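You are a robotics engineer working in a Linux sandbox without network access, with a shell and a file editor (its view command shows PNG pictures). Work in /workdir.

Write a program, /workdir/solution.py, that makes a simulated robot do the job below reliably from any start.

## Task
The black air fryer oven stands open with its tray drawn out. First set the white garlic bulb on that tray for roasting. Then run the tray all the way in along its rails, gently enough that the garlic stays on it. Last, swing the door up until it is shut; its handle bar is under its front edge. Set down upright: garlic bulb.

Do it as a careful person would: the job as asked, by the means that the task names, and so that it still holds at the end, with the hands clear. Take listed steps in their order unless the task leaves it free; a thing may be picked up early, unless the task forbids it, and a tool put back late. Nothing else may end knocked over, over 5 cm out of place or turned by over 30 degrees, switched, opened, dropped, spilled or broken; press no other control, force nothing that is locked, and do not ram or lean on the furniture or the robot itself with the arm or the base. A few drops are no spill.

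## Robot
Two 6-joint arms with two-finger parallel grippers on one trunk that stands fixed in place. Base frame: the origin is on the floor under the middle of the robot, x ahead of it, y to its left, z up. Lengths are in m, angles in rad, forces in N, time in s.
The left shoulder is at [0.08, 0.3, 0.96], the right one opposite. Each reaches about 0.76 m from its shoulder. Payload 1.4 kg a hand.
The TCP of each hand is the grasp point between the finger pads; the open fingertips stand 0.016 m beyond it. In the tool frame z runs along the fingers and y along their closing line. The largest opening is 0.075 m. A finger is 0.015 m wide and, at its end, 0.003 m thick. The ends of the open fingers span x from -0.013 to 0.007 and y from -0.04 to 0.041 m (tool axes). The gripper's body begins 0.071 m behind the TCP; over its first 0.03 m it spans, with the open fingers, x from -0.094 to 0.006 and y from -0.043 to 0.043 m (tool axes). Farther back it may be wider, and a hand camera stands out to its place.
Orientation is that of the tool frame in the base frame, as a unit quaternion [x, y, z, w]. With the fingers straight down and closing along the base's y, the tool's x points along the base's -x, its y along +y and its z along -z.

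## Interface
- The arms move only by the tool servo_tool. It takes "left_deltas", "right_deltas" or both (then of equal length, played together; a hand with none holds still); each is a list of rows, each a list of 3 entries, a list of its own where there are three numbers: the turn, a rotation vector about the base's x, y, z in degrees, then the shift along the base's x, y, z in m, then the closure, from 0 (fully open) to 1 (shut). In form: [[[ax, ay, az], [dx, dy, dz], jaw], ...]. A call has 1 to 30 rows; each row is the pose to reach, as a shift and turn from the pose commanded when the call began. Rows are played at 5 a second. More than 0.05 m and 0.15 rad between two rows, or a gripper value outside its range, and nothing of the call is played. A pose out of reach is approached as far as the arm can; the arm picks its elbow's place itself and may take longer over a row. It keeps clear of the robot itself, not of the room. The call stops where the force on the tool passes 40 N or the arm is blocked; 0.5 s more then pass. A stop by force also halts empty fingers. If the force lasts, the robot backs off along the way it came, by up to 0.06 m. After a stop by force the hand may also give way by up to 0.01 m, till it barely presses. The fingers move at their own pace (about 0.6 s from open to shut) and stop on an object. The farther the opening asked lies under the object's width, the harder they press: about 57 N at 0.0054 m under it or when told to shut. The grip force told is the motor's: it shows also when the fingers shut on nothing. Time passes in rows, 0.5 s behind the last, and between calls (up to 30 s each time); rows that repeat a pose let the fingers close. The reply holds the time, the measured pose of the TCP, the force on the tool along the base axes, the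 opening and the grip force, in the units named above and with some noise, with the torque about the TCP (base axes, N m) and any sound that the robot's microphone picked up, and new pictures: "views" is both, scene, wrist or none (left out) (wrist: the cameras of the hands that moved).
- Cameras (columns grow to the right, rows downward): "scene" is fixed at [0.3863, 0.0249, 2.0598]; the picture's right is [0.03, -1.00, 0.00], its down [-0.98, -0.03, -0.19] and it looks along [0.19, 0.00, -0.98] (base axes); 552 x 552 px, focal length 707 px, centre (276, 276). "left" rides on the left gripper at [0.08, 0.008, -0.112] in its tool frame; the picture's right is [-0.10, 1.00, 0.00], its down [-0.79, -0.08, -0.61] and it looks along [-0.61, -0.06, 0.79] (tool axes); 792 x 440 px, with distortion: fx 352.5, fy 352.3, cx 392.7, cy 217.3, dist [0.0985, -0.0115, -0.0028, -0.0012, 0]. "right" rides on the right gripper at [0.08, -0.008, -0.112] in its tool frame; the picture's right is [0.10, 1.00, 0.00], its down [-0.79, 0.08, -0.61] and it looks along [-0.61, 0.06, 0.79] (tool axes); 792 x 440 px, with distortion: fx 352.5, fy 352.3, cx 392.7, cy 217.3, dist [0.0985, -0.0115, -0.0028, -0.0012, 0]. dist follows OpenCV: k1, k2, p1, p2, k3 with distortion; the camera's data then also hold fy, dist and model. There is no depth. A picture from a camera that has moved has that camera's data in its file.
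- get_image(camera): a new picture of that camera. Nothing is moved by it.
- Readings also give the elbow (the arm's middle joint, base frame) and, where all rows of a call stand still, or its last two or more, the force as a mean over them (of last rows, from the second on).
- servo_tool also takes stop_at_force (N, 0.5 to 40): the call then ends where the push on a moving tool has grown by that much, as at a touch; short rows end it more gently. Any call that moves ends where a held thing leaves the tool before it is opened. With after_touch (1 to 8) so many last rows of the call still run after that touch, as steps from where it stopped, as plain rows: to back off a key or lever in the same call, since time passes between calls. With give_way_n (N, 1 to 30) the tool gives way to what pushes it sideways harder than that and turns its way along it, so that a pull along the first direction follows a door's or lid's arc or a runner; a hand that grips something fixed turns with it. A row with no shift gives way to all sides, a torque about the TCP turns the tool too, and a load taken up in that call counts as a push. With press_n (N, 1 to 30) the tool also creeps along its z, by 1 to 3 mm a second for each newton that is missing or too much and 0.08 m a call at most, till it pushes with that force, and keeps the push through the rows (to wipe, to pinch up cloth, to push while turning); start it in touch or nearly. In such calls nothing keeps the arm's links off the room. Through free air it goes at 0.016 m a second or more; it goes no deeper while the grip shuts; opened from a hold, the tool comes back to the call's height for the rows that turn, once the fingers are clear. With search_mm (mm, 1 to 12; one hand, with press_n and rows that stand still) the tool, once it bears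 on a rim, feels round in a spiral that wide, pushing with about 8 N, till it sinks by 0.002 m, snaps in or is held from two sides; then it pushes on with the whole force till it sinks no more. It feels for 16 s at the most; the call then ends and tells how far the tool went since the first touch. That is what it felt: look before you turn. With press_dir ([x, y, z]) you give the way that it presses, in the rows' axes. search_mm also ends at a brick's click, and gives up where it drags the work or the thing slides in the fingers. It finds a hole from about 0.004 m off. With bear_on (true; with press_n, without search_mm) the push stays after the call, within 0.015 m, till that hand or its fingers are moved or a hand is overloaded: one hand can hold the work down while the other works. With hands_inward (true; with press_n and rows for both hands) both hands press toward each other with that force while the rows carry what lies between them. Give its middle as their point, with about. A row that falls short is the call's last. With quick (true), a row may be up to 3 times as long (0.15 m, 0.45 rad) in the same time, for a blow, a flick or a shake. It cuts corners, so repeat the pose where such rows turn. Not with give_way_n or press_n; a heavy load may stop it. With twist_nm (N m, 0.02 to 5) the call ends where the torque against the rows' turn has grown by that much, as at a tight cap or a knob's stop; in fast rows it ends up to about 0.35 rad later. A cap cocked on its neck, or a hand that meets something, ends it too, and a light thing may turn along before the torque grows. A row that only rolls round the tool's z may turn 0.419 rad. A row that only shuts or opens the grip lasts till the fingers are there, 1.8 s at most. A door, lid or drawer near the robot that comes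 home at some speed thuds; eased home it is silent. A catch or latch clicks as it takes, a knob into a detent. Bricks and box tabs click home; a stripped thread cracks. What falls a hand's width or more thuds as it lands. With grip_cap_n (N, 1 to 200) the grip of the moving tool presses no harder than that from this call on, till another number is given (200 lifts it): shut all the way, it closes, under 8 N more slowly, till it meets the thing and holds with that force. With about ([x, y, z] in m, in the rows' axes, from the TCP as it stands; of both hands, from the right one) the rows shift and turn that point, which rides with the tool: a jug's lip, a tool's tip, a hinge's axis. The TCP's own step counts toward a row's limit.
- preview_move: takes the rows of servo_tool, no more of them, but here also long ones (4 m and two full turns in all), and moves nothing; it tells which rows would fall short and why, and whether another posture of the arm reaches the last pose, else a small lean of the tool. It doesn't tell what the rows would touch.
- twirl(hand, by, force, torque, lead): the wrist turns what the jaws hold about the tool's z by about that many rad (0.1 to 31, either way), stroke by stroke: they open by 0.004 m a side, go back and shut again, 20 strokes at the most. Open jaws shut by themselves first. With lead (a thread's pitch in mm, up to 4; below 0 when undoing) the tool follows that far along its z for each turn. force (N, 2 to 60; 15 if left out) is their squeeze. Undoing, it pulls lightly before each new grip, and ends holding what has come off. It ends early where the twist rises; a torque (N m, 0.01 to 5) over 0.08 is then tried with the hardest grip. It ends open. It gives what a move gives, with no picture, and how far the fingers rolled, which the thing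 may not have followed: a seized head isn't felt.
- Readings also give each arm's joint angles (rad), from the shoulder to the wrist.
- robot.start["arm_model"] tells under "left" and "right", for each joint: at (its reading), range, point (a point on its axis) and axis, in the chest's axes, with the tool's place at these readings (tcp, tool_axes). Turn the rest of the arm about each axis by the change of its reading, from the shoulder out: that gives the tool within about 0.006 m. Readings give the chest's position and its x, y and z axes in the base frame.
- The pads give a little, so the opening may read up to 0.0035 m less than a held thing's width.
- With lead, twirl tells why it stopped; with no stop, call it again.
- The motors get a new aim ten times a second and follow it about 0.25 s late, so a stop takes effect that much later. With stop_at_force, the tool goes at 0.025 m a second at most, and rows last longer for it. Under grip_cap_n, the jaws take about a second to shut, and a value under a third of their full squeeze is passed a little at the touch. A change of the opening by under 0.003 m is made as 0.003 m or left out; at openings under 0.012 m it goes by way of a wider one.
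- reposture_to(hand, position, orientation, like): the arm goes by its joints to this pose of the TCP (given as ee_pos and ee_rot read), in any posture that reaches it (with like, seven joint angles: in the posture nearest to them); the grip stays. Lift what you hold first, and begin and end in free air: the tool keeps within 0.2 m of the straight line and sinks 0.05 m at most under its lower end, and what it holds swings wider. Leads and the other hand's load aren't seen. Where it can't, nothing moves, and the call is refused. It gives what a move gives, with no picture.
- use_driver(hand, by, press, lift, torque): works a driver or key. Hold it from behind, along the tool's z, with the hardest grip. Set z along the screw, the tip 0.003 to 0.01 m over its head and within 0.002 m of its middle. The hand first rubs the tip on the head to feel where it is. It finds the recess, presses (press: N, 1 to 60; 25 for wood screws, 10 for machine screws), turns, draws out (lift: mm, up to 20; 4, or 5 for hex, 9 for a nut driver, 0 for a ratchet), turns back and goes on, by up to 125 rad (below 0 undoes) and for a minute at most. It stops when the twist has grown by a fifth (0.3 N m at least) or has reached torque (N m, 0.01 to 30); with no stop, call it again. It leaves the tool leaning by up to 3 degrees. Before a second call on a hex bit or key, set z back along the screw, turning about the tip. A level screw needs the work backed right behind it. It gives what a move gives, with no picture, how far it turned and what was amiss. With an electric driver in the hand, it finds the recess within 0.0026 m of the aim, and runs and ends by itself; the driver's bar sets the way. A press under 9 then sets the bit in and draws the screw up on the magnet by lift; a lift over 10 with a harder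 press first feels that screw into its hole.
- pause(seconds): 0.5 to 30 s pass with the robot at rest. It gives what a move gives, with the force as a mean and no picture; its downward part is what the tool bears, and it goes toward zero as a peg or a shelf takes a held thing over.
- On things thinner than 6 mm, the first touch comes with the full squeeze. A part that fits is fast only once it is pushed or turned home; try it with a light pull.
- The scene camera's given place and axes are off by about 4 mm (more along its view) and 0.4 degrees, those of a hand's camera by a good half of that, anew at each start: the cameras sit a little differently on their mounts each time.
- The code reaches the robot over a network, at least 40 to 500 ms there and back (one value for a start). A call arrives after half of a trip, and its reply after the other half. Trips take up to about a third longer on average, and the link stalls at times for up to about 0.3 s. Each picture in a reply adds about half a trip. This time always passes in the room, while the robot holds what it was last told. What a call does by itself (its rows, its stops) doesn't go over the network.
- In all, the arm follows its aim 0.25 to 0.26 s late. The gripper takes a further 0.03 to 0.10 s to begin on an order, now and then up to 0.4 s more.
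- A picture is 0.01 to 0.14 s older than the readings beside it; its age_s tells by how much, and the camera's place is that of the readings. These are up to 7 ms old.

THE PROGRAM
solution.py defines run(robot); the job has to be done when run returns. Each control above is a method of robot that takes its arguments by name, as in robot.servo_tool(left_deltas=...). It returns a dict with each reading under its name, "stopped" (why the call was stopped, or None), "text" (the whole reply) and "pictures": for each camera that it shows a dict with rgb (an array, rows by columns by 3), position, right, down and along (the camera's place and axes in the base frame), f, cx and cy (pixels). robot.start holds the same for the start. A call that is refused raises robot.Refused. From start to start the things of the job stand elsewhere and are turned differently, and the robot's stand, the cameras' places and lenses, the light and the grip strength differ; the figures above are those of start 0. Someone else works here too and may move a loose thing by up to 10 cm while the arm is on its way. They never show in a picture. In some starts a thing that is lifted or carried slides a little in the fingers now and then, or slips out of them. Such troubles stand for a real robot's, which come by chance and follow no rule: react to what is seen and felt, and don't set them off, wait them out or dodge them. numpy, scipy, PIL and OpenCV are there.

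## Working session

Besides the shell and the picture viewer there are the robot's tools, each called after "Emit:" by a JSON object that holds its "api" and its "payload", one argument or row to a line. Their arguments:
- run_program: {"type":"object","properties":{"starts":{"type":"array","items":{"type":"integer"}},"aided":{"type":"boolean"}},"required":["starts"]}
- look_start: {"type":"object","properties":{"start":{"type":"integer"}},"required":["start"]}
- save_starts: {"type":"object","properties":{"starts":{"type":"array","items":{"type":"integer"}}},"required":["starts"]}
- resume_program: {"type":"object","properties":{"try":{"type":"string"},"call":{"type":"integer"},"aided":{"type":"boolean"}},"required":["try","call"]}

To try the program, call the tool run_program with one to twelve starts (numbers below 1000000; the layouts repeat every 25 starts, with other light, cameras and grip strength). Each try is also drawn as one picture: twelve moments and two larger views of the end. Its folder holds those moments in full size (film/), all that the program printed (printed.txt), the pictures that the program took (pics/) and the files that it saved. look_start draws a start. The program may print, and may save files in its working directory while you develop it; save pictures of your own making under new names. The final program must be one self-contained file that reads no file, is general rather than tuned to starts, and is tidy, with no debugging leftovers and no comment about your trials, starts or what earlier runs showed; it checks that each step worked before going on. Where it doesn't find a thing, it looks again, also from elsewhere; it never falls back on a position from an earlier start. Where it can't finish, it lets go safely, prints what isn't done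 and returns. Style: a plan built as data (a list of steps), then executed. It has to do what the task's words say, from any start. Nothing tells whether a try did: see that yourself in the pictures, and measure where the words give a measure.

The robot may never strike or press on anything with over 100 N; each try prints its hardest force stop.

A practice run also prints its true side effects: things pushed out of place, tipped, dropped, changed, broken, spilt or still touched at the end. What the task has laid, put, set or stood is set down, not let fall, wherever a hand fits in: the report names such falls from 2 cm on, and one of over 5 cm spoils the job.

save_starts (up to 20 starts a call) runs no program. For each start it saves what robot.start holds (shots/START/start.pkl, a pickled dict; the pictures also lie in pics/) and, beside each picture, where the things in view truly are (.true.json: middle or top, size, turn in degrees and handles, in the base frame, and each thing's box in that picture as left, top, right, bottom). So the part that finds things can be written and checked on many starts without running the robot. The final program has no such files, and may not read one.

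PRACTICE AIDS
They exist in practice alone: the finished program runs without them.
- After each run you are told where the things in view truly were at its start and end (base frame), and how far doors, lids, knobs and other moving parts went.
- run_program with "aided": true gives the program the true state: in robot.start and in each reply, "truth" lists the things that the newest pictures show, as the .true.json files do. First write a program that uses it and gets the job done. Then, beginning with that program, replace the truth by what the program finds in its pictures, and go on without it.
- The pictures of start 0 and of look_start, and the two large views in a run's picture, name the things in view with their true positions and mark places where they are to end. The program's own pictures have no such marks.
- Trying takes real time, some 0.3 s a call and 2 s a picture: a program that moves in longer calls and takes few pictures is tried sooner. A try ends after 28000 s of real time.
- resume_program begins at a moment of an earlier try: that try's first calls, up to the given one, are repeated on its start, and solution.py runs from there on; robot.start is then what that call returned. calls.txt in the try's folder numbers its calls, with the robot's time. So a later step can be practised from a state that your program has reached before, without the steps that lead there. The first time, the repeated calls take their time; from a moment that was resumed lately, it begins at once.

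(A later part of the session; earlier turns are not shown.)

```bash
cd /workdir; python3 -c "
import pickle,json,numpy as np
from PIL import Image,ImageDraw
np.set_printoptions(precision=3,suppress=True)
ims=[]
for s in range(40):
    d=pickle.load(open(f'shots/{s}/start.pkl','rb'))
    t=json.load(open(f'shots/{s}/pics/000_scene.true.json'))['things']
    p=d['pictures']['scene']
    print(s,'cam',p['position'],p['along'],p['f'],p['rgb'].shape, d['left_ee_pos'], d['right_ee_pos'])
    for x in t:
        if x['name'] in('garlic bulb',): print('   garlic',x['centre'],x['size'],x['yaw'],x['tilt'],x['foot_top_z'])
        elif 'air' in x['name']: print('   ',{k:v for k,v in x.items() if k not in ('box','moves','shut_open')})
    print('    others',[(x['name'],x['centre'][:2]) for x in t if 'air' not in x['name'] and 'garlic' not in x['name'] and 'tartlet' not in x['name']])
    im=Image.fromarray(p['rgb']).resize((552,552)); ImageDraw.Draw(im).text((5,5),str(s),fill=(255,255,0)); ims.append(im)
for k in range(0,40,9):
    M=Image.new('RGB',(552*3,552*3))
    for i,im in enumerate(ims[k:k+9]): M.paste(im,(i%3*552,i//3*552))
    M.save(f'pics/m{k}.png')
" | cut -c1-330 | head -170
```

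```text
0 cam [0.386 0.025 2.06 ] [ 0.193  0.005 -0.981] 706.9 (552, 552, 3) [0.3073, 0.3027, 0.8848] [0.3966, -0.2996, 0.8846]
   garlic [0.638, -0.131, 0.943] [0.052, 0.045, 0.057] 160.0 0 [0.914, 0.971]
    {'name': 'air fryer oven tray', 'top': [0.745, 0.17, 0.993], 'size': [0.28, 0.2], 'yaw': -90.0}
    {'name': 'air fryer oven tray', 'centre': [0.745, 0.17, 0.993], 'handles': [[0.625, 0.17, 1.005]], 'axis': [-1.0, 0.0, 0.0], 'now': 0.17}
    {'name': 'air fryer oven door', 'centre': [0.642, 0.17, 0.948], 'handles': [[0.533, 0.17, 0.925]], 'axis': [0.0, -1.0, 0.0], 'pivot': [0.773, 0.17, 0.934], 'now': 81.8}
    others [('hulled strawberry', [0.625, -0.208]), ('snack tray', [0.585, 0.43]), ('can drawer', [0.744, -0.11])]
1 cam [0.149 0.166 2.344] [ 0.294 -0.118 -0.948] 758.3 (552, 552, 3) [0.3066, 0.3014, 0.8876] [0.3956, -0.2983, 0.8858]
   garlic [0.649, -0.245, 0.943] [0.052, 0.045, 0.057] 6.0 0 [0.914, 0.971]
    {'name': 'air fryer oven tray', 'top': [0.745, 0.17, 0.993], 'size': [0.28, 0.2], 'yaw': -90.0}
    {'name': 'air fryer oven tray', 'centre': [0.745, 0.17, 0.993], 'handles': [[0.625, 0.17, 1.005]], 'axis': [-1.0, 0.0, 0.0], 'now': 0.17}
    {'name': 'air fryer oven door', 'centre': [0.642, 0.17, 0.948], 'handles': [[0.533, 0.17, 0.925]], 'axis': [0.0, -1.0, 0.0], 'pivot': [0.773, 0.17, 0.934], 'now': 81.8}
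    others [('hulled strawberry', [0.552, -0.28]), ('snack tray', [0.585, 0.43]), ('can drawer', [0.744, -0.11])]
2 cam [ 0.284 -0.05   2.034] [ 0.319  0.023 -0.947] 681.4 (552, 552, 3) [0.3062, 0.3003, 0.885] [0.3966, -0.2994, 0.8847]
   garlic [0.594, -0.178, 0.943] [0.052, 0.045, 0.057] 79.0 0 [0.914, 0.971]
    {'name': 'air fryer oven tray', 'top': [0.745, 0.12, 0.993], 'size': [0.28, 0.2], 'yaw': -90.0}
    {'name': 'air fryer oven tray', 'centre': [0.745, 0.12, 0.993], 'handles': [[0.625, 0.12, 1.005]], 'axis': [-1.0, 0.0, 0.0], 'now': 0.17}
    {'name': 'air fryer oven door', 'centre': [0.642, 0.12, 0.948], 'handles': [[0.533, 0.12, 0.925]], 'axis': [0.0, -1.0, 0.0], 'pivot': [0.773, 0.12, 0.934], 'now': 81.8}
    others [('snack tray', [0.585, 0.38]), ('hulled strawberry', [0.74, -0.33]), ('can drawer', [0.744, -0.16])]
3 cam [0.311 0.147 2.031] [ 0.259 -0.111 -0.96 ] 743.3 (552, 552, 3) [0.3069, 0.2998, 0.8854] [0.3941, -0.2999, 0.8849]
   garlic [0.654, -0.121, 0.943] [0.052, 0.045, 0.057] -79.0 0 [0.914, 0.971]
    {'name': 'air fryer oven tray', 'top': [0.745, 0.12, 0.993], 'size': [0.28, 0.2], 'yaw': -90.0}
    {'name': 'air fryer oven tray', 'centre': [0.745, 0.12, 0.993], 'handles': [[0.625, 0.12, 1.005]], 'axis': [-1.0, 0.0, 0.0], 'now': 0.17}
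    {'name': 'air fryer oven door', 'centre': [0.642, 0.12, 0.948], 'handles': [[0.533, 0.12, 0.925]], 'axis': [0.0, -1.0, 0.0], 'pivot': [0.773, 0.12, 0.934], 'now': 81.8}
    others [('snack tray', [0.585, 0.38]), ('hulled strawberry', [0.728, -0.33]), ('can drawer', [0.744, -0.16])]
4 cam [ 0.293 -0.204  2.009] [ 0.244  0.3   -0.922] 570.9 (552, 552, 3) [0.3064, 0.2993, 0.8848] [0.3984, -0.2986, 0.8844]
   garlic [0.578, -0.167, 0.943] [0.052, 0.045, 0.057] 118.0 0 [0.914, 0.971]
    {'name': 'air fryer oven tray', 'top': [0.745, 0.17, 0.993], 'size': [0.28, 0.2], 'yaw': -90.0}
    {'name': 'air fryer oven tray', 'centre': [0.745, 0.17, 0.993], 'handles': [[0.625, 0.17, 1.005]], 'axis': [-1.0, 0.0, 0.0], 'now': 0.17}
    {'name': 'air fryer oven door', 'centre': [0.642, 0.17, 0.948], 'handles': [[0.533, 0.17, 0.925]], 'axis': [0.0, -1.0, 0.0], 'pivot': [0.773, 0.17, 0.934], 'now': 81.8}
    others [('snack tray', [0.585, 0.43]), ('hulled strawberry', [0.708, -0.28]), ('can drawer', [0.744, -0.11])]
5 cam [0.293 0.033 2.034] [ 0.281 -0.035 -0.959] 691.5 (552, 552, 3) [0.306, 0.3004, 0.8854] [0.3981, -0.299, 0.8845]
   garlic [0.69, -0.201, 0.943] [0.052, 0.045, 0.057] 157.0 0 [0.914, 0.971]
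    {'name': 'air fryer oven tray', 'top': [0.745, 0.17, 0.993], 'size': [0.28, 0.2], 'yaw': -90.0}
    {'name': 'air fryer oven tray', 'centre': [0.745, 0.17, 0.993], 'handles': [[0.625, 0.17, 1.005]], 'axis': [-1.0, 0.0, 0.0], 'now': 0.17}
    {'name': 'air fryer oven door', 'centre': [0.642, 0.17, 0.948], 'handles': [[0.533, 0.17, 0.925]], 'axis': [0.0, -1.0, 0.0], 'pivot': [0.773, 0.17, 0.934], 'now': 81.8}
    others [('hulled strawberry', [0.625, -0.319]), ('snack tray', [0.585, 0.43]), ('can drawer', [0.744, -0.11])]
6 cam [ 0.447 -0.004  2.071] [ 0.122  0.001 -0.993] 711.6 (552, 552, 3) [0.3059, 0.2981, 0.8848] [0.3932, -0.2996, 0.8844]
   garlic [0.703, -0.177, 0.943] [0.052, 0.045, 0.057] 38.0 0 [0.914, 0.971]
    {'name': 'air fryer oven tray', 'top': [0.745, 0.12, 0.993], 'size': [0.28, 0.2], 'yaw': -90.0}
    {'name': 'air fryer oven tray', 'centre': [0.745, 0.12, 0.993], 'handles': [[0.625, 0.12, 1.005]], 'axis': [-1.0, 0.0, 0.0], 'now': 0.17}
    {'name': 'air fryer oven door', 'centre': [0.642, 0.12, 0.948], 'handles': [[0.533, 0.12, 0.925]], 'axis': [0.0, -1.0, 0.0], 'pivot': [0.773, 0.12, 0.934], 'now': 81.8}
    others [('snack tray', [0.585, 0.38]), ('hulled strawberry', [0.742, -0.33]), ('can drawer', [0.744, -0.16])]
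7 cam [0.284 0.076 2.031] [ 0.283 -0.079 -0.956] 710.2 (552, 552, 3) [0.3089, 0.3008, 0.8852] [0.3982, -0.3005, 0.8845]
   garlic [0.62, -0.114, 0.943] [0.052, 0.045, 0.057] -53.0 0 [0.914, 0.971]
    {'name': 'air fryer oven tray', 'top': [0.745, 0.12, 0.993], 'size': [0.28, 0.2], 'yaw': -90.0}
    {'name': 'air fryer oven tray', 'centre': [0.745, 0.12, 0.993], 'handles': [[0.625, 0.12, 1.005]], 'axis': [-1.0, 0.0, 0.0], 'now': 0.17}
    {'name': 'air fryer oven door', 'centre': [0.642, 0.12, 0.948], 'handles': [[0.533, 0.12, 0.925]], 'axis': [0.0, -1.0, 0.0], 'pivot': [0.773, 0.12, 0.934], 'now': 81.8}
    others [('hulled strawberry', [0.66, -0.33]), ('snack tray', [0.585, 0.38]), ('can drawer', [0.744, -0.16])]
8 cam [0.287 0.051 2.033] [ 0.292 -0.034 -0.956] 691.8 (552, 552, 3) [0.3052, 0.3002, 0.8867] [0.3951, -0.2978, 0.8859]
   garlic [0.654, -0.155, 0.943] [0.052, 0.045, 0.057] 156.0 0 [0.914, 0.971]
    {'name': 'air fryer oven tray', 'top': [0.745, 0.17, 0.993], 'size': [0.28, 0.2], 'yaw': -90.0}
    {'name': 'air fryer oven tray', 'centre': [0.745, 0.17, 0.993], 'handles': [[0.625, 0.17, 1.005]], 'axis': [-1.0, 0.0, 0.0], 'now': 0.17}
    {'name': 'air fryer oven door', 'centre': [0.642, 0.17, 0.948], 'handles': [[0.533, 0.17, 0.925]], 'axis': [0.0, -1.0, 0.0], 'pivot': [0.773, 0.17, 0.934], 'now': 81.8}
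    others [('hulled strawberry', [0.512, -0.28]), ('snack tray', [0.585, 0.43]), ('can drawer', [0.744, -0.11])]
9 cam [0.312 0.082 2.039] [ 0.204 -0.117 -0.972] 581.9 (552, 552, 3) [0.3032, 0.2985, 0.8872] [0.3993, -0.2971, 0.8846]
   garlic [0.551, -0.259, 0.943] [0.052, 0.045, 0.057] 28.0 0 [0.914, 0.971]
    {'name': 'air fryer oven tray', 'top': [0.745, 0.12, 0.993], 'size': [0.28, 0.2], 'yaw': -90.0}
    {'name': 'air fryer oven tray', 'centre': [0.745, 0.12, 0.993], 'handles': [[0.625, 0.12, 1.005]], 'axis': [-1.0, 0.0, 0.0], 'now': 0.17}
    {'name': 'air fryer oven door', 'centre': [0.642, 0.12, 0.948], 'handles': [[0.533, 0.12, 0.925]], 'axis': [0.0, -1.0, 0.0], 'pivot': [0.773, 0.12, 0.934], 'now': 81.8}
    others [('hulled strawberry', [0.663, -0.33]), ('snack tray', [0.585, 0.38]), ('can drawer', [0.744, -0.16])]
10 cam [0.369 0.115 2.049] [ 0.177 -0.058 -0.983] 723.5 (552, 552, 3) [0.3069, 0.3001, 0.8853] [0.3977, -0.2997, 0.8845]
   garlic [0.649, -0.124, 0.943] [0.052, 0.045, 0.057] -17.0 0 [0.914, 0.971]
    {'name': 'air fryer oven tray', 'top': [0.745, 0.17, 0.993], 'size': [0.28, 0.2], 'yaw': -90.0}
    {'name': 'air fryer oven tray', 'centre': [0.745, 0.17, 0.993], 'handles': [[0.625, 0.17, 1.005]], 'axis': [-1.0, 0.0, 0.0], 'now': 0.17}
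    {'name': 'air fryer oven door', 'centre': [0.642, 0.17, 0.948], 'handles': [[0.533, 0.17, 0.925]], 'axis': [0.0, -1.0, 0.0], 'pivot': [0.773, 0.17, 0.934], 'now': 81.8}
    others [('snack tray', [0.585, 0.43]), ('hulled strawberry', [0.718, -0.28]), ('can drawer', [0.744, -0.11])]
11 cam [0.267 0.05  2.02 ] [ 0.265 -0.037 -0.964] 675.9 (552, 552, 3) [0.3054, 0.3024, 0.8848] [0.3064, -0.302, 0.8842]
   garlic [0.62, -0.141, 0.943] [0.052, 0.045, 0.057] -139.0 0 [0.914, 0.971]
    {'name': 'air fryer oven tray', 'top': [0.695, 0.12, 0.993], 'size': [0.28, 0.2], 'yaw': -90.0}
    {'name': 'air fryer oven tray', 'centre': [0.695, 0.12, 0.993], 'handles': [[0.575, 0.12, 1.005]], 'axis': [-1.0, 0.0, 0.0], 'now': 0.17}
    {'name': 'air fryer oven door', 'centre': [0.592, 0.12, 0.948], 'handles': [[0.483, 0.12, 0.925]], 'axis': [0.0, -1.0, 0.0], 'pivot': [0.723, 0.12, 0.934], 'now': 81.8}
    others [('hulled strawberry', [0.511, -0.33]), ('snack tray', [0.535, 0.38]), ('utensil top drawer', [0.694, 0.377]), ('can drawer', [0.694, -0.16])]
12 cam [ 0.312 -0.079  2.035] [ 0.294  0.19  -0.937] 685.5 (552, 552, 3) [0.3059, 0.3004, 0.8845] [0.3972, -0.2999, 0.8844]
   garlic [0.659, -0.124, 0.943] [0.052, 0.045, 0.057] 3.0 0 [0.914, 0.971]
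    {'name': 'air fryer oven tray', 'top': [0.745, 0.17, 0.993], 'size': [0.28, 0.2], 'yaw': -90.0}
    {'name': 'air fryer oven tray', 'centre': [0.745, 0.17, 0.993], 'handles': [[0.625, 0.17, 1.005]], 'axis': [-1.0, 0.0, 0.0], 'now': 0.17}
    {'name': 'air fryer oven door', 'centre': [0.642, 0.17, 0.948], 'handles': [[0.533, 0.17, 0.925]], 'axis': [0.0, -1.0, 0.0], 'pivot': [0.773, 0.17, 0.934], 'now': 81.8}
    others [('hulled strawberry', [0.567, -0.28]), ('snack tray', [0.585, 0.43]), ('can drawer', [0.744, -0.11])]
13 cam [ 0.438 -0.083  2.045] [ 0.074  0.055 -0.996] 660.6 (552, 552, 3) [0.3036, 0.3017, 0.8893] [0.3082, -0.2976, 0.8848]
   garlic [0.528, -0.202, 0.943] [0.052, 0.045, 0.057] 167.0 0 [0.914, 0.971]
    {'name': 'air fryer oven tray', 'top': [0.695, 0.02, 0.993], 'size': [0.28, 0.2], 'yaw': -90.0}
    {'name': 'air fryer oven tray', 'centre': [0.695, 0.02, 0.993], 'handles': [[0.575, 0.02, 1.005]], 'axis': [-1.0, 0.0, 0.0], 'now': 0.17}
    {'name': 'air fryer oven door', 'centre': [0.592, 0.02, 0.948], 'handles': [[0.483, 0.02, 0.925]], 'axis': [0.0, -1.0, 0.0], 'pivot': [0.723, 0.02, 0.934], 'now': 81.8}
    others [('snack tray', [0.535, 0.28]), ('hulled strawberry', [0.496, -0.43]), ('can drawer', [0.694, -0.26]), ('utensil top drawer', [0.694, 0.277])]
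14 cam [0.308 0.015 2.039] [ 0.238 -0.052 -0.97 ] 614.5 (552, 552, 3) [0.3069, 0.2994, 0.8853] [0.3983, -0.2995, 0.885]
   garlic [0.59, -0.261, 0.943] [0.052, 0.045, 0.057] 4.0 0 [0.914, 0.971]
    {'name': 'air fryer oven tray', 'top': [0.745, 0.17, 0.993], 'size': [0.28, 0.2], 'yaw': -90.0}
    {'name': 'air fryer oven tray', 'centre': [0.745, 0.17, 0.993], 'handles': [[0.625, 0.17, 1.005]], 'axis': [-1.0, 0.0, 0.0], 'now': 0.17}
    {'name': 'air fryer oven door', 'centre': [0.642, 0.17, 0.948], 'handles': [[0.533, 0.17, 0.925]], 'axis': [0.0, -1.0, 0.0], 'pivot': [0.773, 0.17, 0.934], 'now': 81.8}
    others [('hulled strawberry', [0.512, -0.28]), ('snack tray', [0.585, 0.43]), ('can drawer', [0.744, -0.11])]
15 cam [ 0.302 -0.015  2.038] [ 0.28  -0.012 -0.96 ] 685.0 (552, 552, 3) [0.3063, 0.3007, 0.8852] [0.3977, -0.2999, 0.8848]
   garlic [0.565, -0.219, 0.943] [0.052, 0.045, 0.057] -179.0 0 [0.914, 0.971]
    {'name': 'air fryer oven tray', 'top': [0.745, 0.17, 0.993], 'size': [0.28, 0.2], 'yaw': -90.0}
    {'name': 'air fryer oven tray', 'centre': [0.745, 0.17, 0.993], 'handles': [[0.625, 0.17, 1.005]], 'axis': [-1.0, 0.0, 0.0], 'now': 0.17}
    {'name': 'air fryer oven door', 'centre': [0.642, 0.17, 0.948], 'handles': [[0.533, 0.17, 0.925]], 'axis': [0.0, -1.0, 0.0], 'pivot': [0.773, 0.17, 0.934], 'now': 81.8}
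    others [('hulled strawberry', [0.625, -0.331]), ('snack tray', [0.585, 0.43]), ('can drawer', [0.744, -0.11])]
16 cam [ 0.153 -0.017  1.981] [ 0.419  0.013 -0.908] 653.3 (552, 552, 3) [0.3059, 0.2989, 0.8855] [0.303, -0.3018, 0.8842]
   garlic [0.631, -0.217, 0.943] [0.052, 0.045, 0.057] -24.0 0 [0.914, 0.971]
    {'name': 'air fryer oven tray', 'top': [0.695, 0.12, 0.993], 'size': [0.28, 0.2], 'yaw': -90.0}
    {'name': 'air fryer oven tray', 'centre': [0.695, 0.12, 0.993], 'handles': [[0.575, 0.12, 1.005]], 'axis': [-1.0, 0.0, 0.0], 'now': 0.17}
    {'name': 'air fryer oven door', 'centre': [0.592, 0.12, 0.948], 'handles': [[0.483, 0.12, 0.925]], 'axis': [0.0, -1.0, 0.0], 'pivot': [0.723, 0.12, 0.934], 'now': 81.8}
    others [('hulled strawberry', [0.487, -0.33]), ('snack tray', [0.535, 0.38]), ('utensil top drawer', [0.694, 0.377]), ('can drawer', [0.694, -0.16])]
17 cam [ 0.311 -0.147  2.031] [ 0.297  0.158 -0.942] 629.5 (552, 552, 3) [0.3061, 0.3023, 0.8841] [0.3987, -0.2995, 0.8845]
   garlic [0.626, -0.231, 0.943] [0.052, 0.045, 0.057] 22.0 0 [0.914, 0.971]
    {'name': 'air fryer oven tray', 'top': [0.745, 0.12, 0.993], 'size': [0.28, 0.2], 'yaw': -90.0}
    {'name': 'air fryer oven tray', 'centre': [0.745, 0.12, 0.993], 'handles': [[0.625, 0.12, 1.005]], 'axis': [-1.0, 0.0, 0.0], 'now': 0.17}
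    {'name': 'air fryer oven door', 'centre': [0.642, 0.12, 0.948], 'handles': [[0.533, 0.12, 0.925]], 'axis': [0.0, -1.0, 0.0], 'pivot': [0.773, 0.12, 0.934], 'now': 81.8}
    others [('snack tray', [0.585, 0.38]), ('hulled strawberry', [0.737, -0.33]), ('can drawer', [0.744, -0.16])]
18 cam [0.273 0.022 2.031] [ 0.295 -0.051 -0.954] 665.6 (552, 552, 3) [0.3068, 0.3027, 0.8848] [0.3978, -0.3001, 0.8845]
   garlic [0.705, -0.26, 0.943] [0.052, 0.045, 0.057] -83.0 0 [0.914, 0.971]
    {'name': 'air fryer oven tray', 'top': [0.745, 0.17, 0.993], 'size': [0.28, 0.2], 'yaw': -90.0}
    {'name': 'air fryer oven tray', 'centre': [0.745, 0.17, 0.993], 'handles': [[0.625, 0.17, 1.005]], 'axis': [-1.0, 0.0, 0.0], 'now': 0.17}
    {'name': 'air fryer oven door', 'centre': [0.642, 0.17, 0.948], 'handles': [[0.533, 0.17, 0.925]], 'axis': [0.0, -1.0, 0.0], 'pivot': [0.773, 0.17, 0.934], 'now': 81.8}
    others [('hulled strawberry', [0.625, -0.349]), ('snack tray', [0.585, 0.43]), ('can drawer', [0.744, -0.11])]
19 cam [ 0.417 -0.092  2.058] [ 0.22   0.186 -0.958] 746.7 (552, 552, 3) [0.3056, 0.2995, 0.8853] [0.398, -0.2998, 0.8846]
   garlic [0.745, -0.131, 0.943] [0.052, 0.045, 0.057] -63.0 0 [0.914, 0.971]
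    {'name': 'air fryer oven tray', 'top': [0.745, 0.17, 0.993], 'size': [0.28, 0.2], 'yaw': -90.0}
    {'name': 'air fryer oven tray', 'centre': [0.745, 0.17, 0.993], 'handles': [[0.625, 0.17, 1.005]], 'axis': [-1.0, 0.0, 0.0], 'now': 0.17}
    {'name': 'air fryer oven door', 'centre': [0.642, 0.17, 0.948], 'handles': [[0.533, 0.17, 0.925]], 'axis': [0.0, -1.0, 0.0], 'pivot': [0.773, 0.17, 0.934], 'now': 81.8}
    others [('hulled strawberry', [0.625, -0.198]), ('snack tray', [0.585, 0.43]), ('can drawer', [0.744, -0.11])]
20 cam [0.368 0.125 2.013] [ 0.166 -0.089 -0.982] 605.1 (552, 552, 3) [0.2982, 0.245, 1.0349] [0.3979, -0.299, 0.8844]
   garlic [0.535, -0.118, 0.943] [0.052, 0.045, 0.057] -112.0 0 [0.914, 0.971]
    {'name': 'air fryer oven tray', 'top': [0.745, 0.17, 0.993], 'size': [0.28, 0.2], 'yaw': -90.0}
    {'name': 'air fryer oven tray', 'centre': [0.745, 0.17, 0.993], 'handles': [[0.625, 0.17, 1.005]], 'axis': [-1.0, 0.0, 0.0], 'now': 0.17}
    {'name': 'air fryer oven door', 'centre': [0.642, 0.17, 0.948], 'handles': [[0.533, 0.17, 0.925]], 'axis': [0.0, -1.0, 0.0], 'pivot': [0.773, 0.17, 0.934], 'now': 81.8}
    others [('hulled strawberry', [0.674, -0.28]), ('snack tray', [0.585, 0.43]), ('can drawer', [0.744, -0.11])]
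21 cam [0.574 0.083 2.075] [-0.053 -0.151 -0.987] 751.0 (552, 552, 3) [0.3061, 0.2997, 0.8844] [0.3939, -0.3001, 0.8844]
   garlic [0.564, -0.195, 0.943] [0.052, 0.045, 0.057] -170.0 0 [0.914, 0.971]
    {'name': 'air fryer oven tray', 'top': [0.745, 0.07, 0.993], 'size': [0.28, 0.2], 'yaw': -90.0}
    {'name': 'air fryer oven tray', 'centre': [0.745, 0.07, 0.993], 'handles': [[0.625, 0.07, 1.005]], 'axis': [-1.0, 0.0, 0.0], 'now': 0.17}
    {'name': 'air fryer oven door', 'centre': [0.642, 0.07, 0.948], 'handles': [[0.533, 0.07, 0.925]], 'axis': [0.0, -1.0, 0.0], 'pivot': [0.773, 0.07, 0.934], 'now': 81.8}
    others [('hulled strawberry', [0.625, -0.44]), ('snack tray', [0.585, 0.33]), ('can drawer', [0.744, -0.21])]
22 cam [ 0.38  -0.033  2.062] [ 0.192 -0.01  -0.981] 684.7 (552, 552, 3) [0.3058, 0.3025, 0.8841] [0.3941, -0.3002, 0.8845]
   garlic [0.707, -0.277, 0.943] [0.052, 0.045, 0.057] -102.0 0 [0.914, 0.971]
    {'name': 'air fryer oven tray', 'top': [0.745, 0.17, 0.993], 'size': [0.28, 0.2], 'yaw': -90.0}
    {'name': 'air fryer oven tray', 'centre': [0.745, 0.17, 0.993], 'handles': [[0.625, 0.17, 1.005]], 'axis': [-1.0, 0.0, 0.0], 'now': 0.17}
    {'name': 'air fryer oven door', 'centre': [0.642, 0.17, 0.948], 'handles': [[0.533, 0.17, 0.925]], 'axis': [0.0, -1.0, 0.0], 'pivot': [0.773, 0.17, 0.934], 'now': 81.8}
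    others [('hulled strawberry', [0.625, -0.315]), ('snack tray', [0.585, 0.43]), ('can drawer', [0.744, -0.11])]
23 cam [ 0.106 -0.133  2.333] [ 0.361  0.138 -0.922] 758.3 (552, 552, 3) [0.3059, 0.3021, 0.8847] [0.3961, -0.2983, 0.8842]
   garlic [0.715, -0.194, 0.943] [0.052, 0.045, 0.057] -52.0 0 [0.914, 0.971]
    {'name': 'air fryer oven tray', 'top': [0.745, 0.17, 0.993], 'size': [0.28, 0.2], 'yaw': -90.0}
    {'name': 'air fryer oven tray', 'centre': [0.745, 0.17, 0.993], 'handles': [[0.625, 0.17, 1.005]], 'axis': [-1.0, 0.0, 0.0], 'now': 0.17}
    {'name': 'air fryer oven door', 'centre': [0.642, 0.17, 0.948], 'handles': [[0.533, 0.17, 0.925]], 'axis': [0.0, -1.0, 0.0], 'pivot': [0.773, 0.17, 0.934], 'now': 81.8}
    others [('snack tray', [0.585, 0.43]), ('hulled strawberry', [0.703, -0.28]), ('can drawer', [0.744, -0.11])]
24 cam [ 0.293 -0.137  2.027] [ 0.314  0.152 -0.937] 631.7 (552, 552, 3) [0.3024, 0.2998, 0.8882] [0.3974, -0.2998, 0.8845]
   garlic [0.652, -0.199, 0.943] [0.052, 0.045, 0.057] 157.0 0 [0.914, 0.971]
    {'name': 'air fryer oven tray', 'top': [0.745, 0.12, 0.993], 'size': [0.28, 0.2], 'yaw': -90.0}
    {'name': 'air fryer oven tray', 'centre': [0.745, 0.12, 0.993], 'handles': [[0.625, 0.12, 1.005]], 'axis': [-1.0, 0.0, 0.0], 'now': 0.17}
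    {'name': 'air fryer oven door', 'centre': [0.642, 0.12, 0.948], 'handles': [[0.533, 0.12, 0.925]], 'axis': [0.0, -1.0, 0.0], 'pivot': [0.773, 0.12, 0.934], 'now': 81.8}
    others [('hulled strawberry', [0.575, -0.33]), ('snack tray', [0.585, 0.38]), ('can drawer', [0.744, -0.16])]
25 cam [ 0.59  -0.194  2.054] [-0.023  0.262 -0.965] 758.3 (552, 552, 3) [0.3072, 0.3003, 0.8848] [0.3968, -0.2995, 0.8842]
   garlic [0.638, -0.131, 0.943] [0.052, 0.045, 0.057] 160.0 0 [0.914, 0.971]
    {'name': 'air fryer oven tray', 'top': [0.745, 0.17, 0.993], 'size': [0.28, 0.2], 'yaw': -90.0}
    {'name': 'air fryer oven tray', 'centre': [0.745, 0.17, 0.993], 'handles': [[0.625, 0.17, 1.005]], 'axis': [-1.0, 0.0, 0.0], 'now': 0.17}
    {'name': 'air fryer oven door', 'centre': [0.642, 0.17, 0.948], 'handles': [[0.533, 0.17, 0.925]], 'axis': [0.0, -1.0, 0.0], 'pivot': [0.773, 0.17, 0.934], 'now': 81.8}
    others [('hulled strawberry', [0.625, -0.208]), ('snack tray', [0.585, 0.43]), ('can drawer', [0.744, -0.11])]
26 cam [0.318 0.021 2.041] [ 0.238 -0.044 -0.97 ] 656.9 (552, 552, 3) [0.3063, 0.3001, 0.888] [0.3958, -0.2998, 0.8865]
   garlic [0.649, -0.245, 0.943] [0.052, 0.045, 0.057] 6.0 0 [0.914, 0.971]
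    {'name': 'air fryer oven tray', 'top': [0.745, 0.17, 0.993], 'size': [0.28, 0.2], 'yaw': -90.0}
    {'name': 'air fryer oven tray', 'centre': [0.745, 0.17, 0.993], 'handles': [[0.625, 0.17, 1.005]], 'axis': [-1.0, 0.0, 0.0], 'now': 0.17}
    {'name': 'air fryer oven door', 'centre': [0.642, 0.17, 0.948], 'handles': [[0.533, 0.17, 0.925]], 'axis': [0.0, -1.0, 0.0], 'pivot': [0.773, 0.17, 0.934], 'now': 81.8}
    others [('hulled strawberry', [0.552, -0.28]), ('snack tray', [0.585, 0.43]), ('can drawer', [0.744, -0.11])]
27 cam [ 0.473 -0.184  2.055] [ 0.05   0.224 -0.973] 736.8 (552, 552, 3) [0.3068, 0.3, 0.8852] [0.3967, -0.2993, 0.8847]
   garlic [0.594, -0.178, 0.943] [0.052, 0.045, 0.057] 79.0 0 [0.914, 0.971]
    {'name': 'air fryer oven tray', 'top': [0.745, 0.12, 0.993], 'size': [0.28, 0.2], 'yaw': -90.0}
    {'name': 'air fryer oven tray', 'centre': [0.745, 0.12, 0.993], 'handles': [[0.625, 0.12, 1.005]], 'axis': [-1.0, 0.0, 0.0], 'now': 0.17}
    {'name': 'air fryer oven door', 'centre': [0.642, 0.12, 0.948], 'handles': [[0.533, 0.12, 0.925]], 'axis': [0.0, -1.0, 0.0], 'pivot': [0.773, 0.12, 0.934], 'now': 81.8}
    others [('snack tray', [0.585, 0.38]), ('hulled strawberry', [0.74, -0.33]), ('can drawer', [0.744, -0.16])]
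28 cam [0.311 0.184 2.024] [ 0.254 -0.156 -0.955] 710.4 (552, 552, 3) [0.3067, 0.2991, 0.8854] [0.3941, -0.2998, 0.8847]
   garlic [0.654, -0.121, 0.943] [0.052, 0.045, 0.057] -79.0 0 [0.914, 0.971]
```

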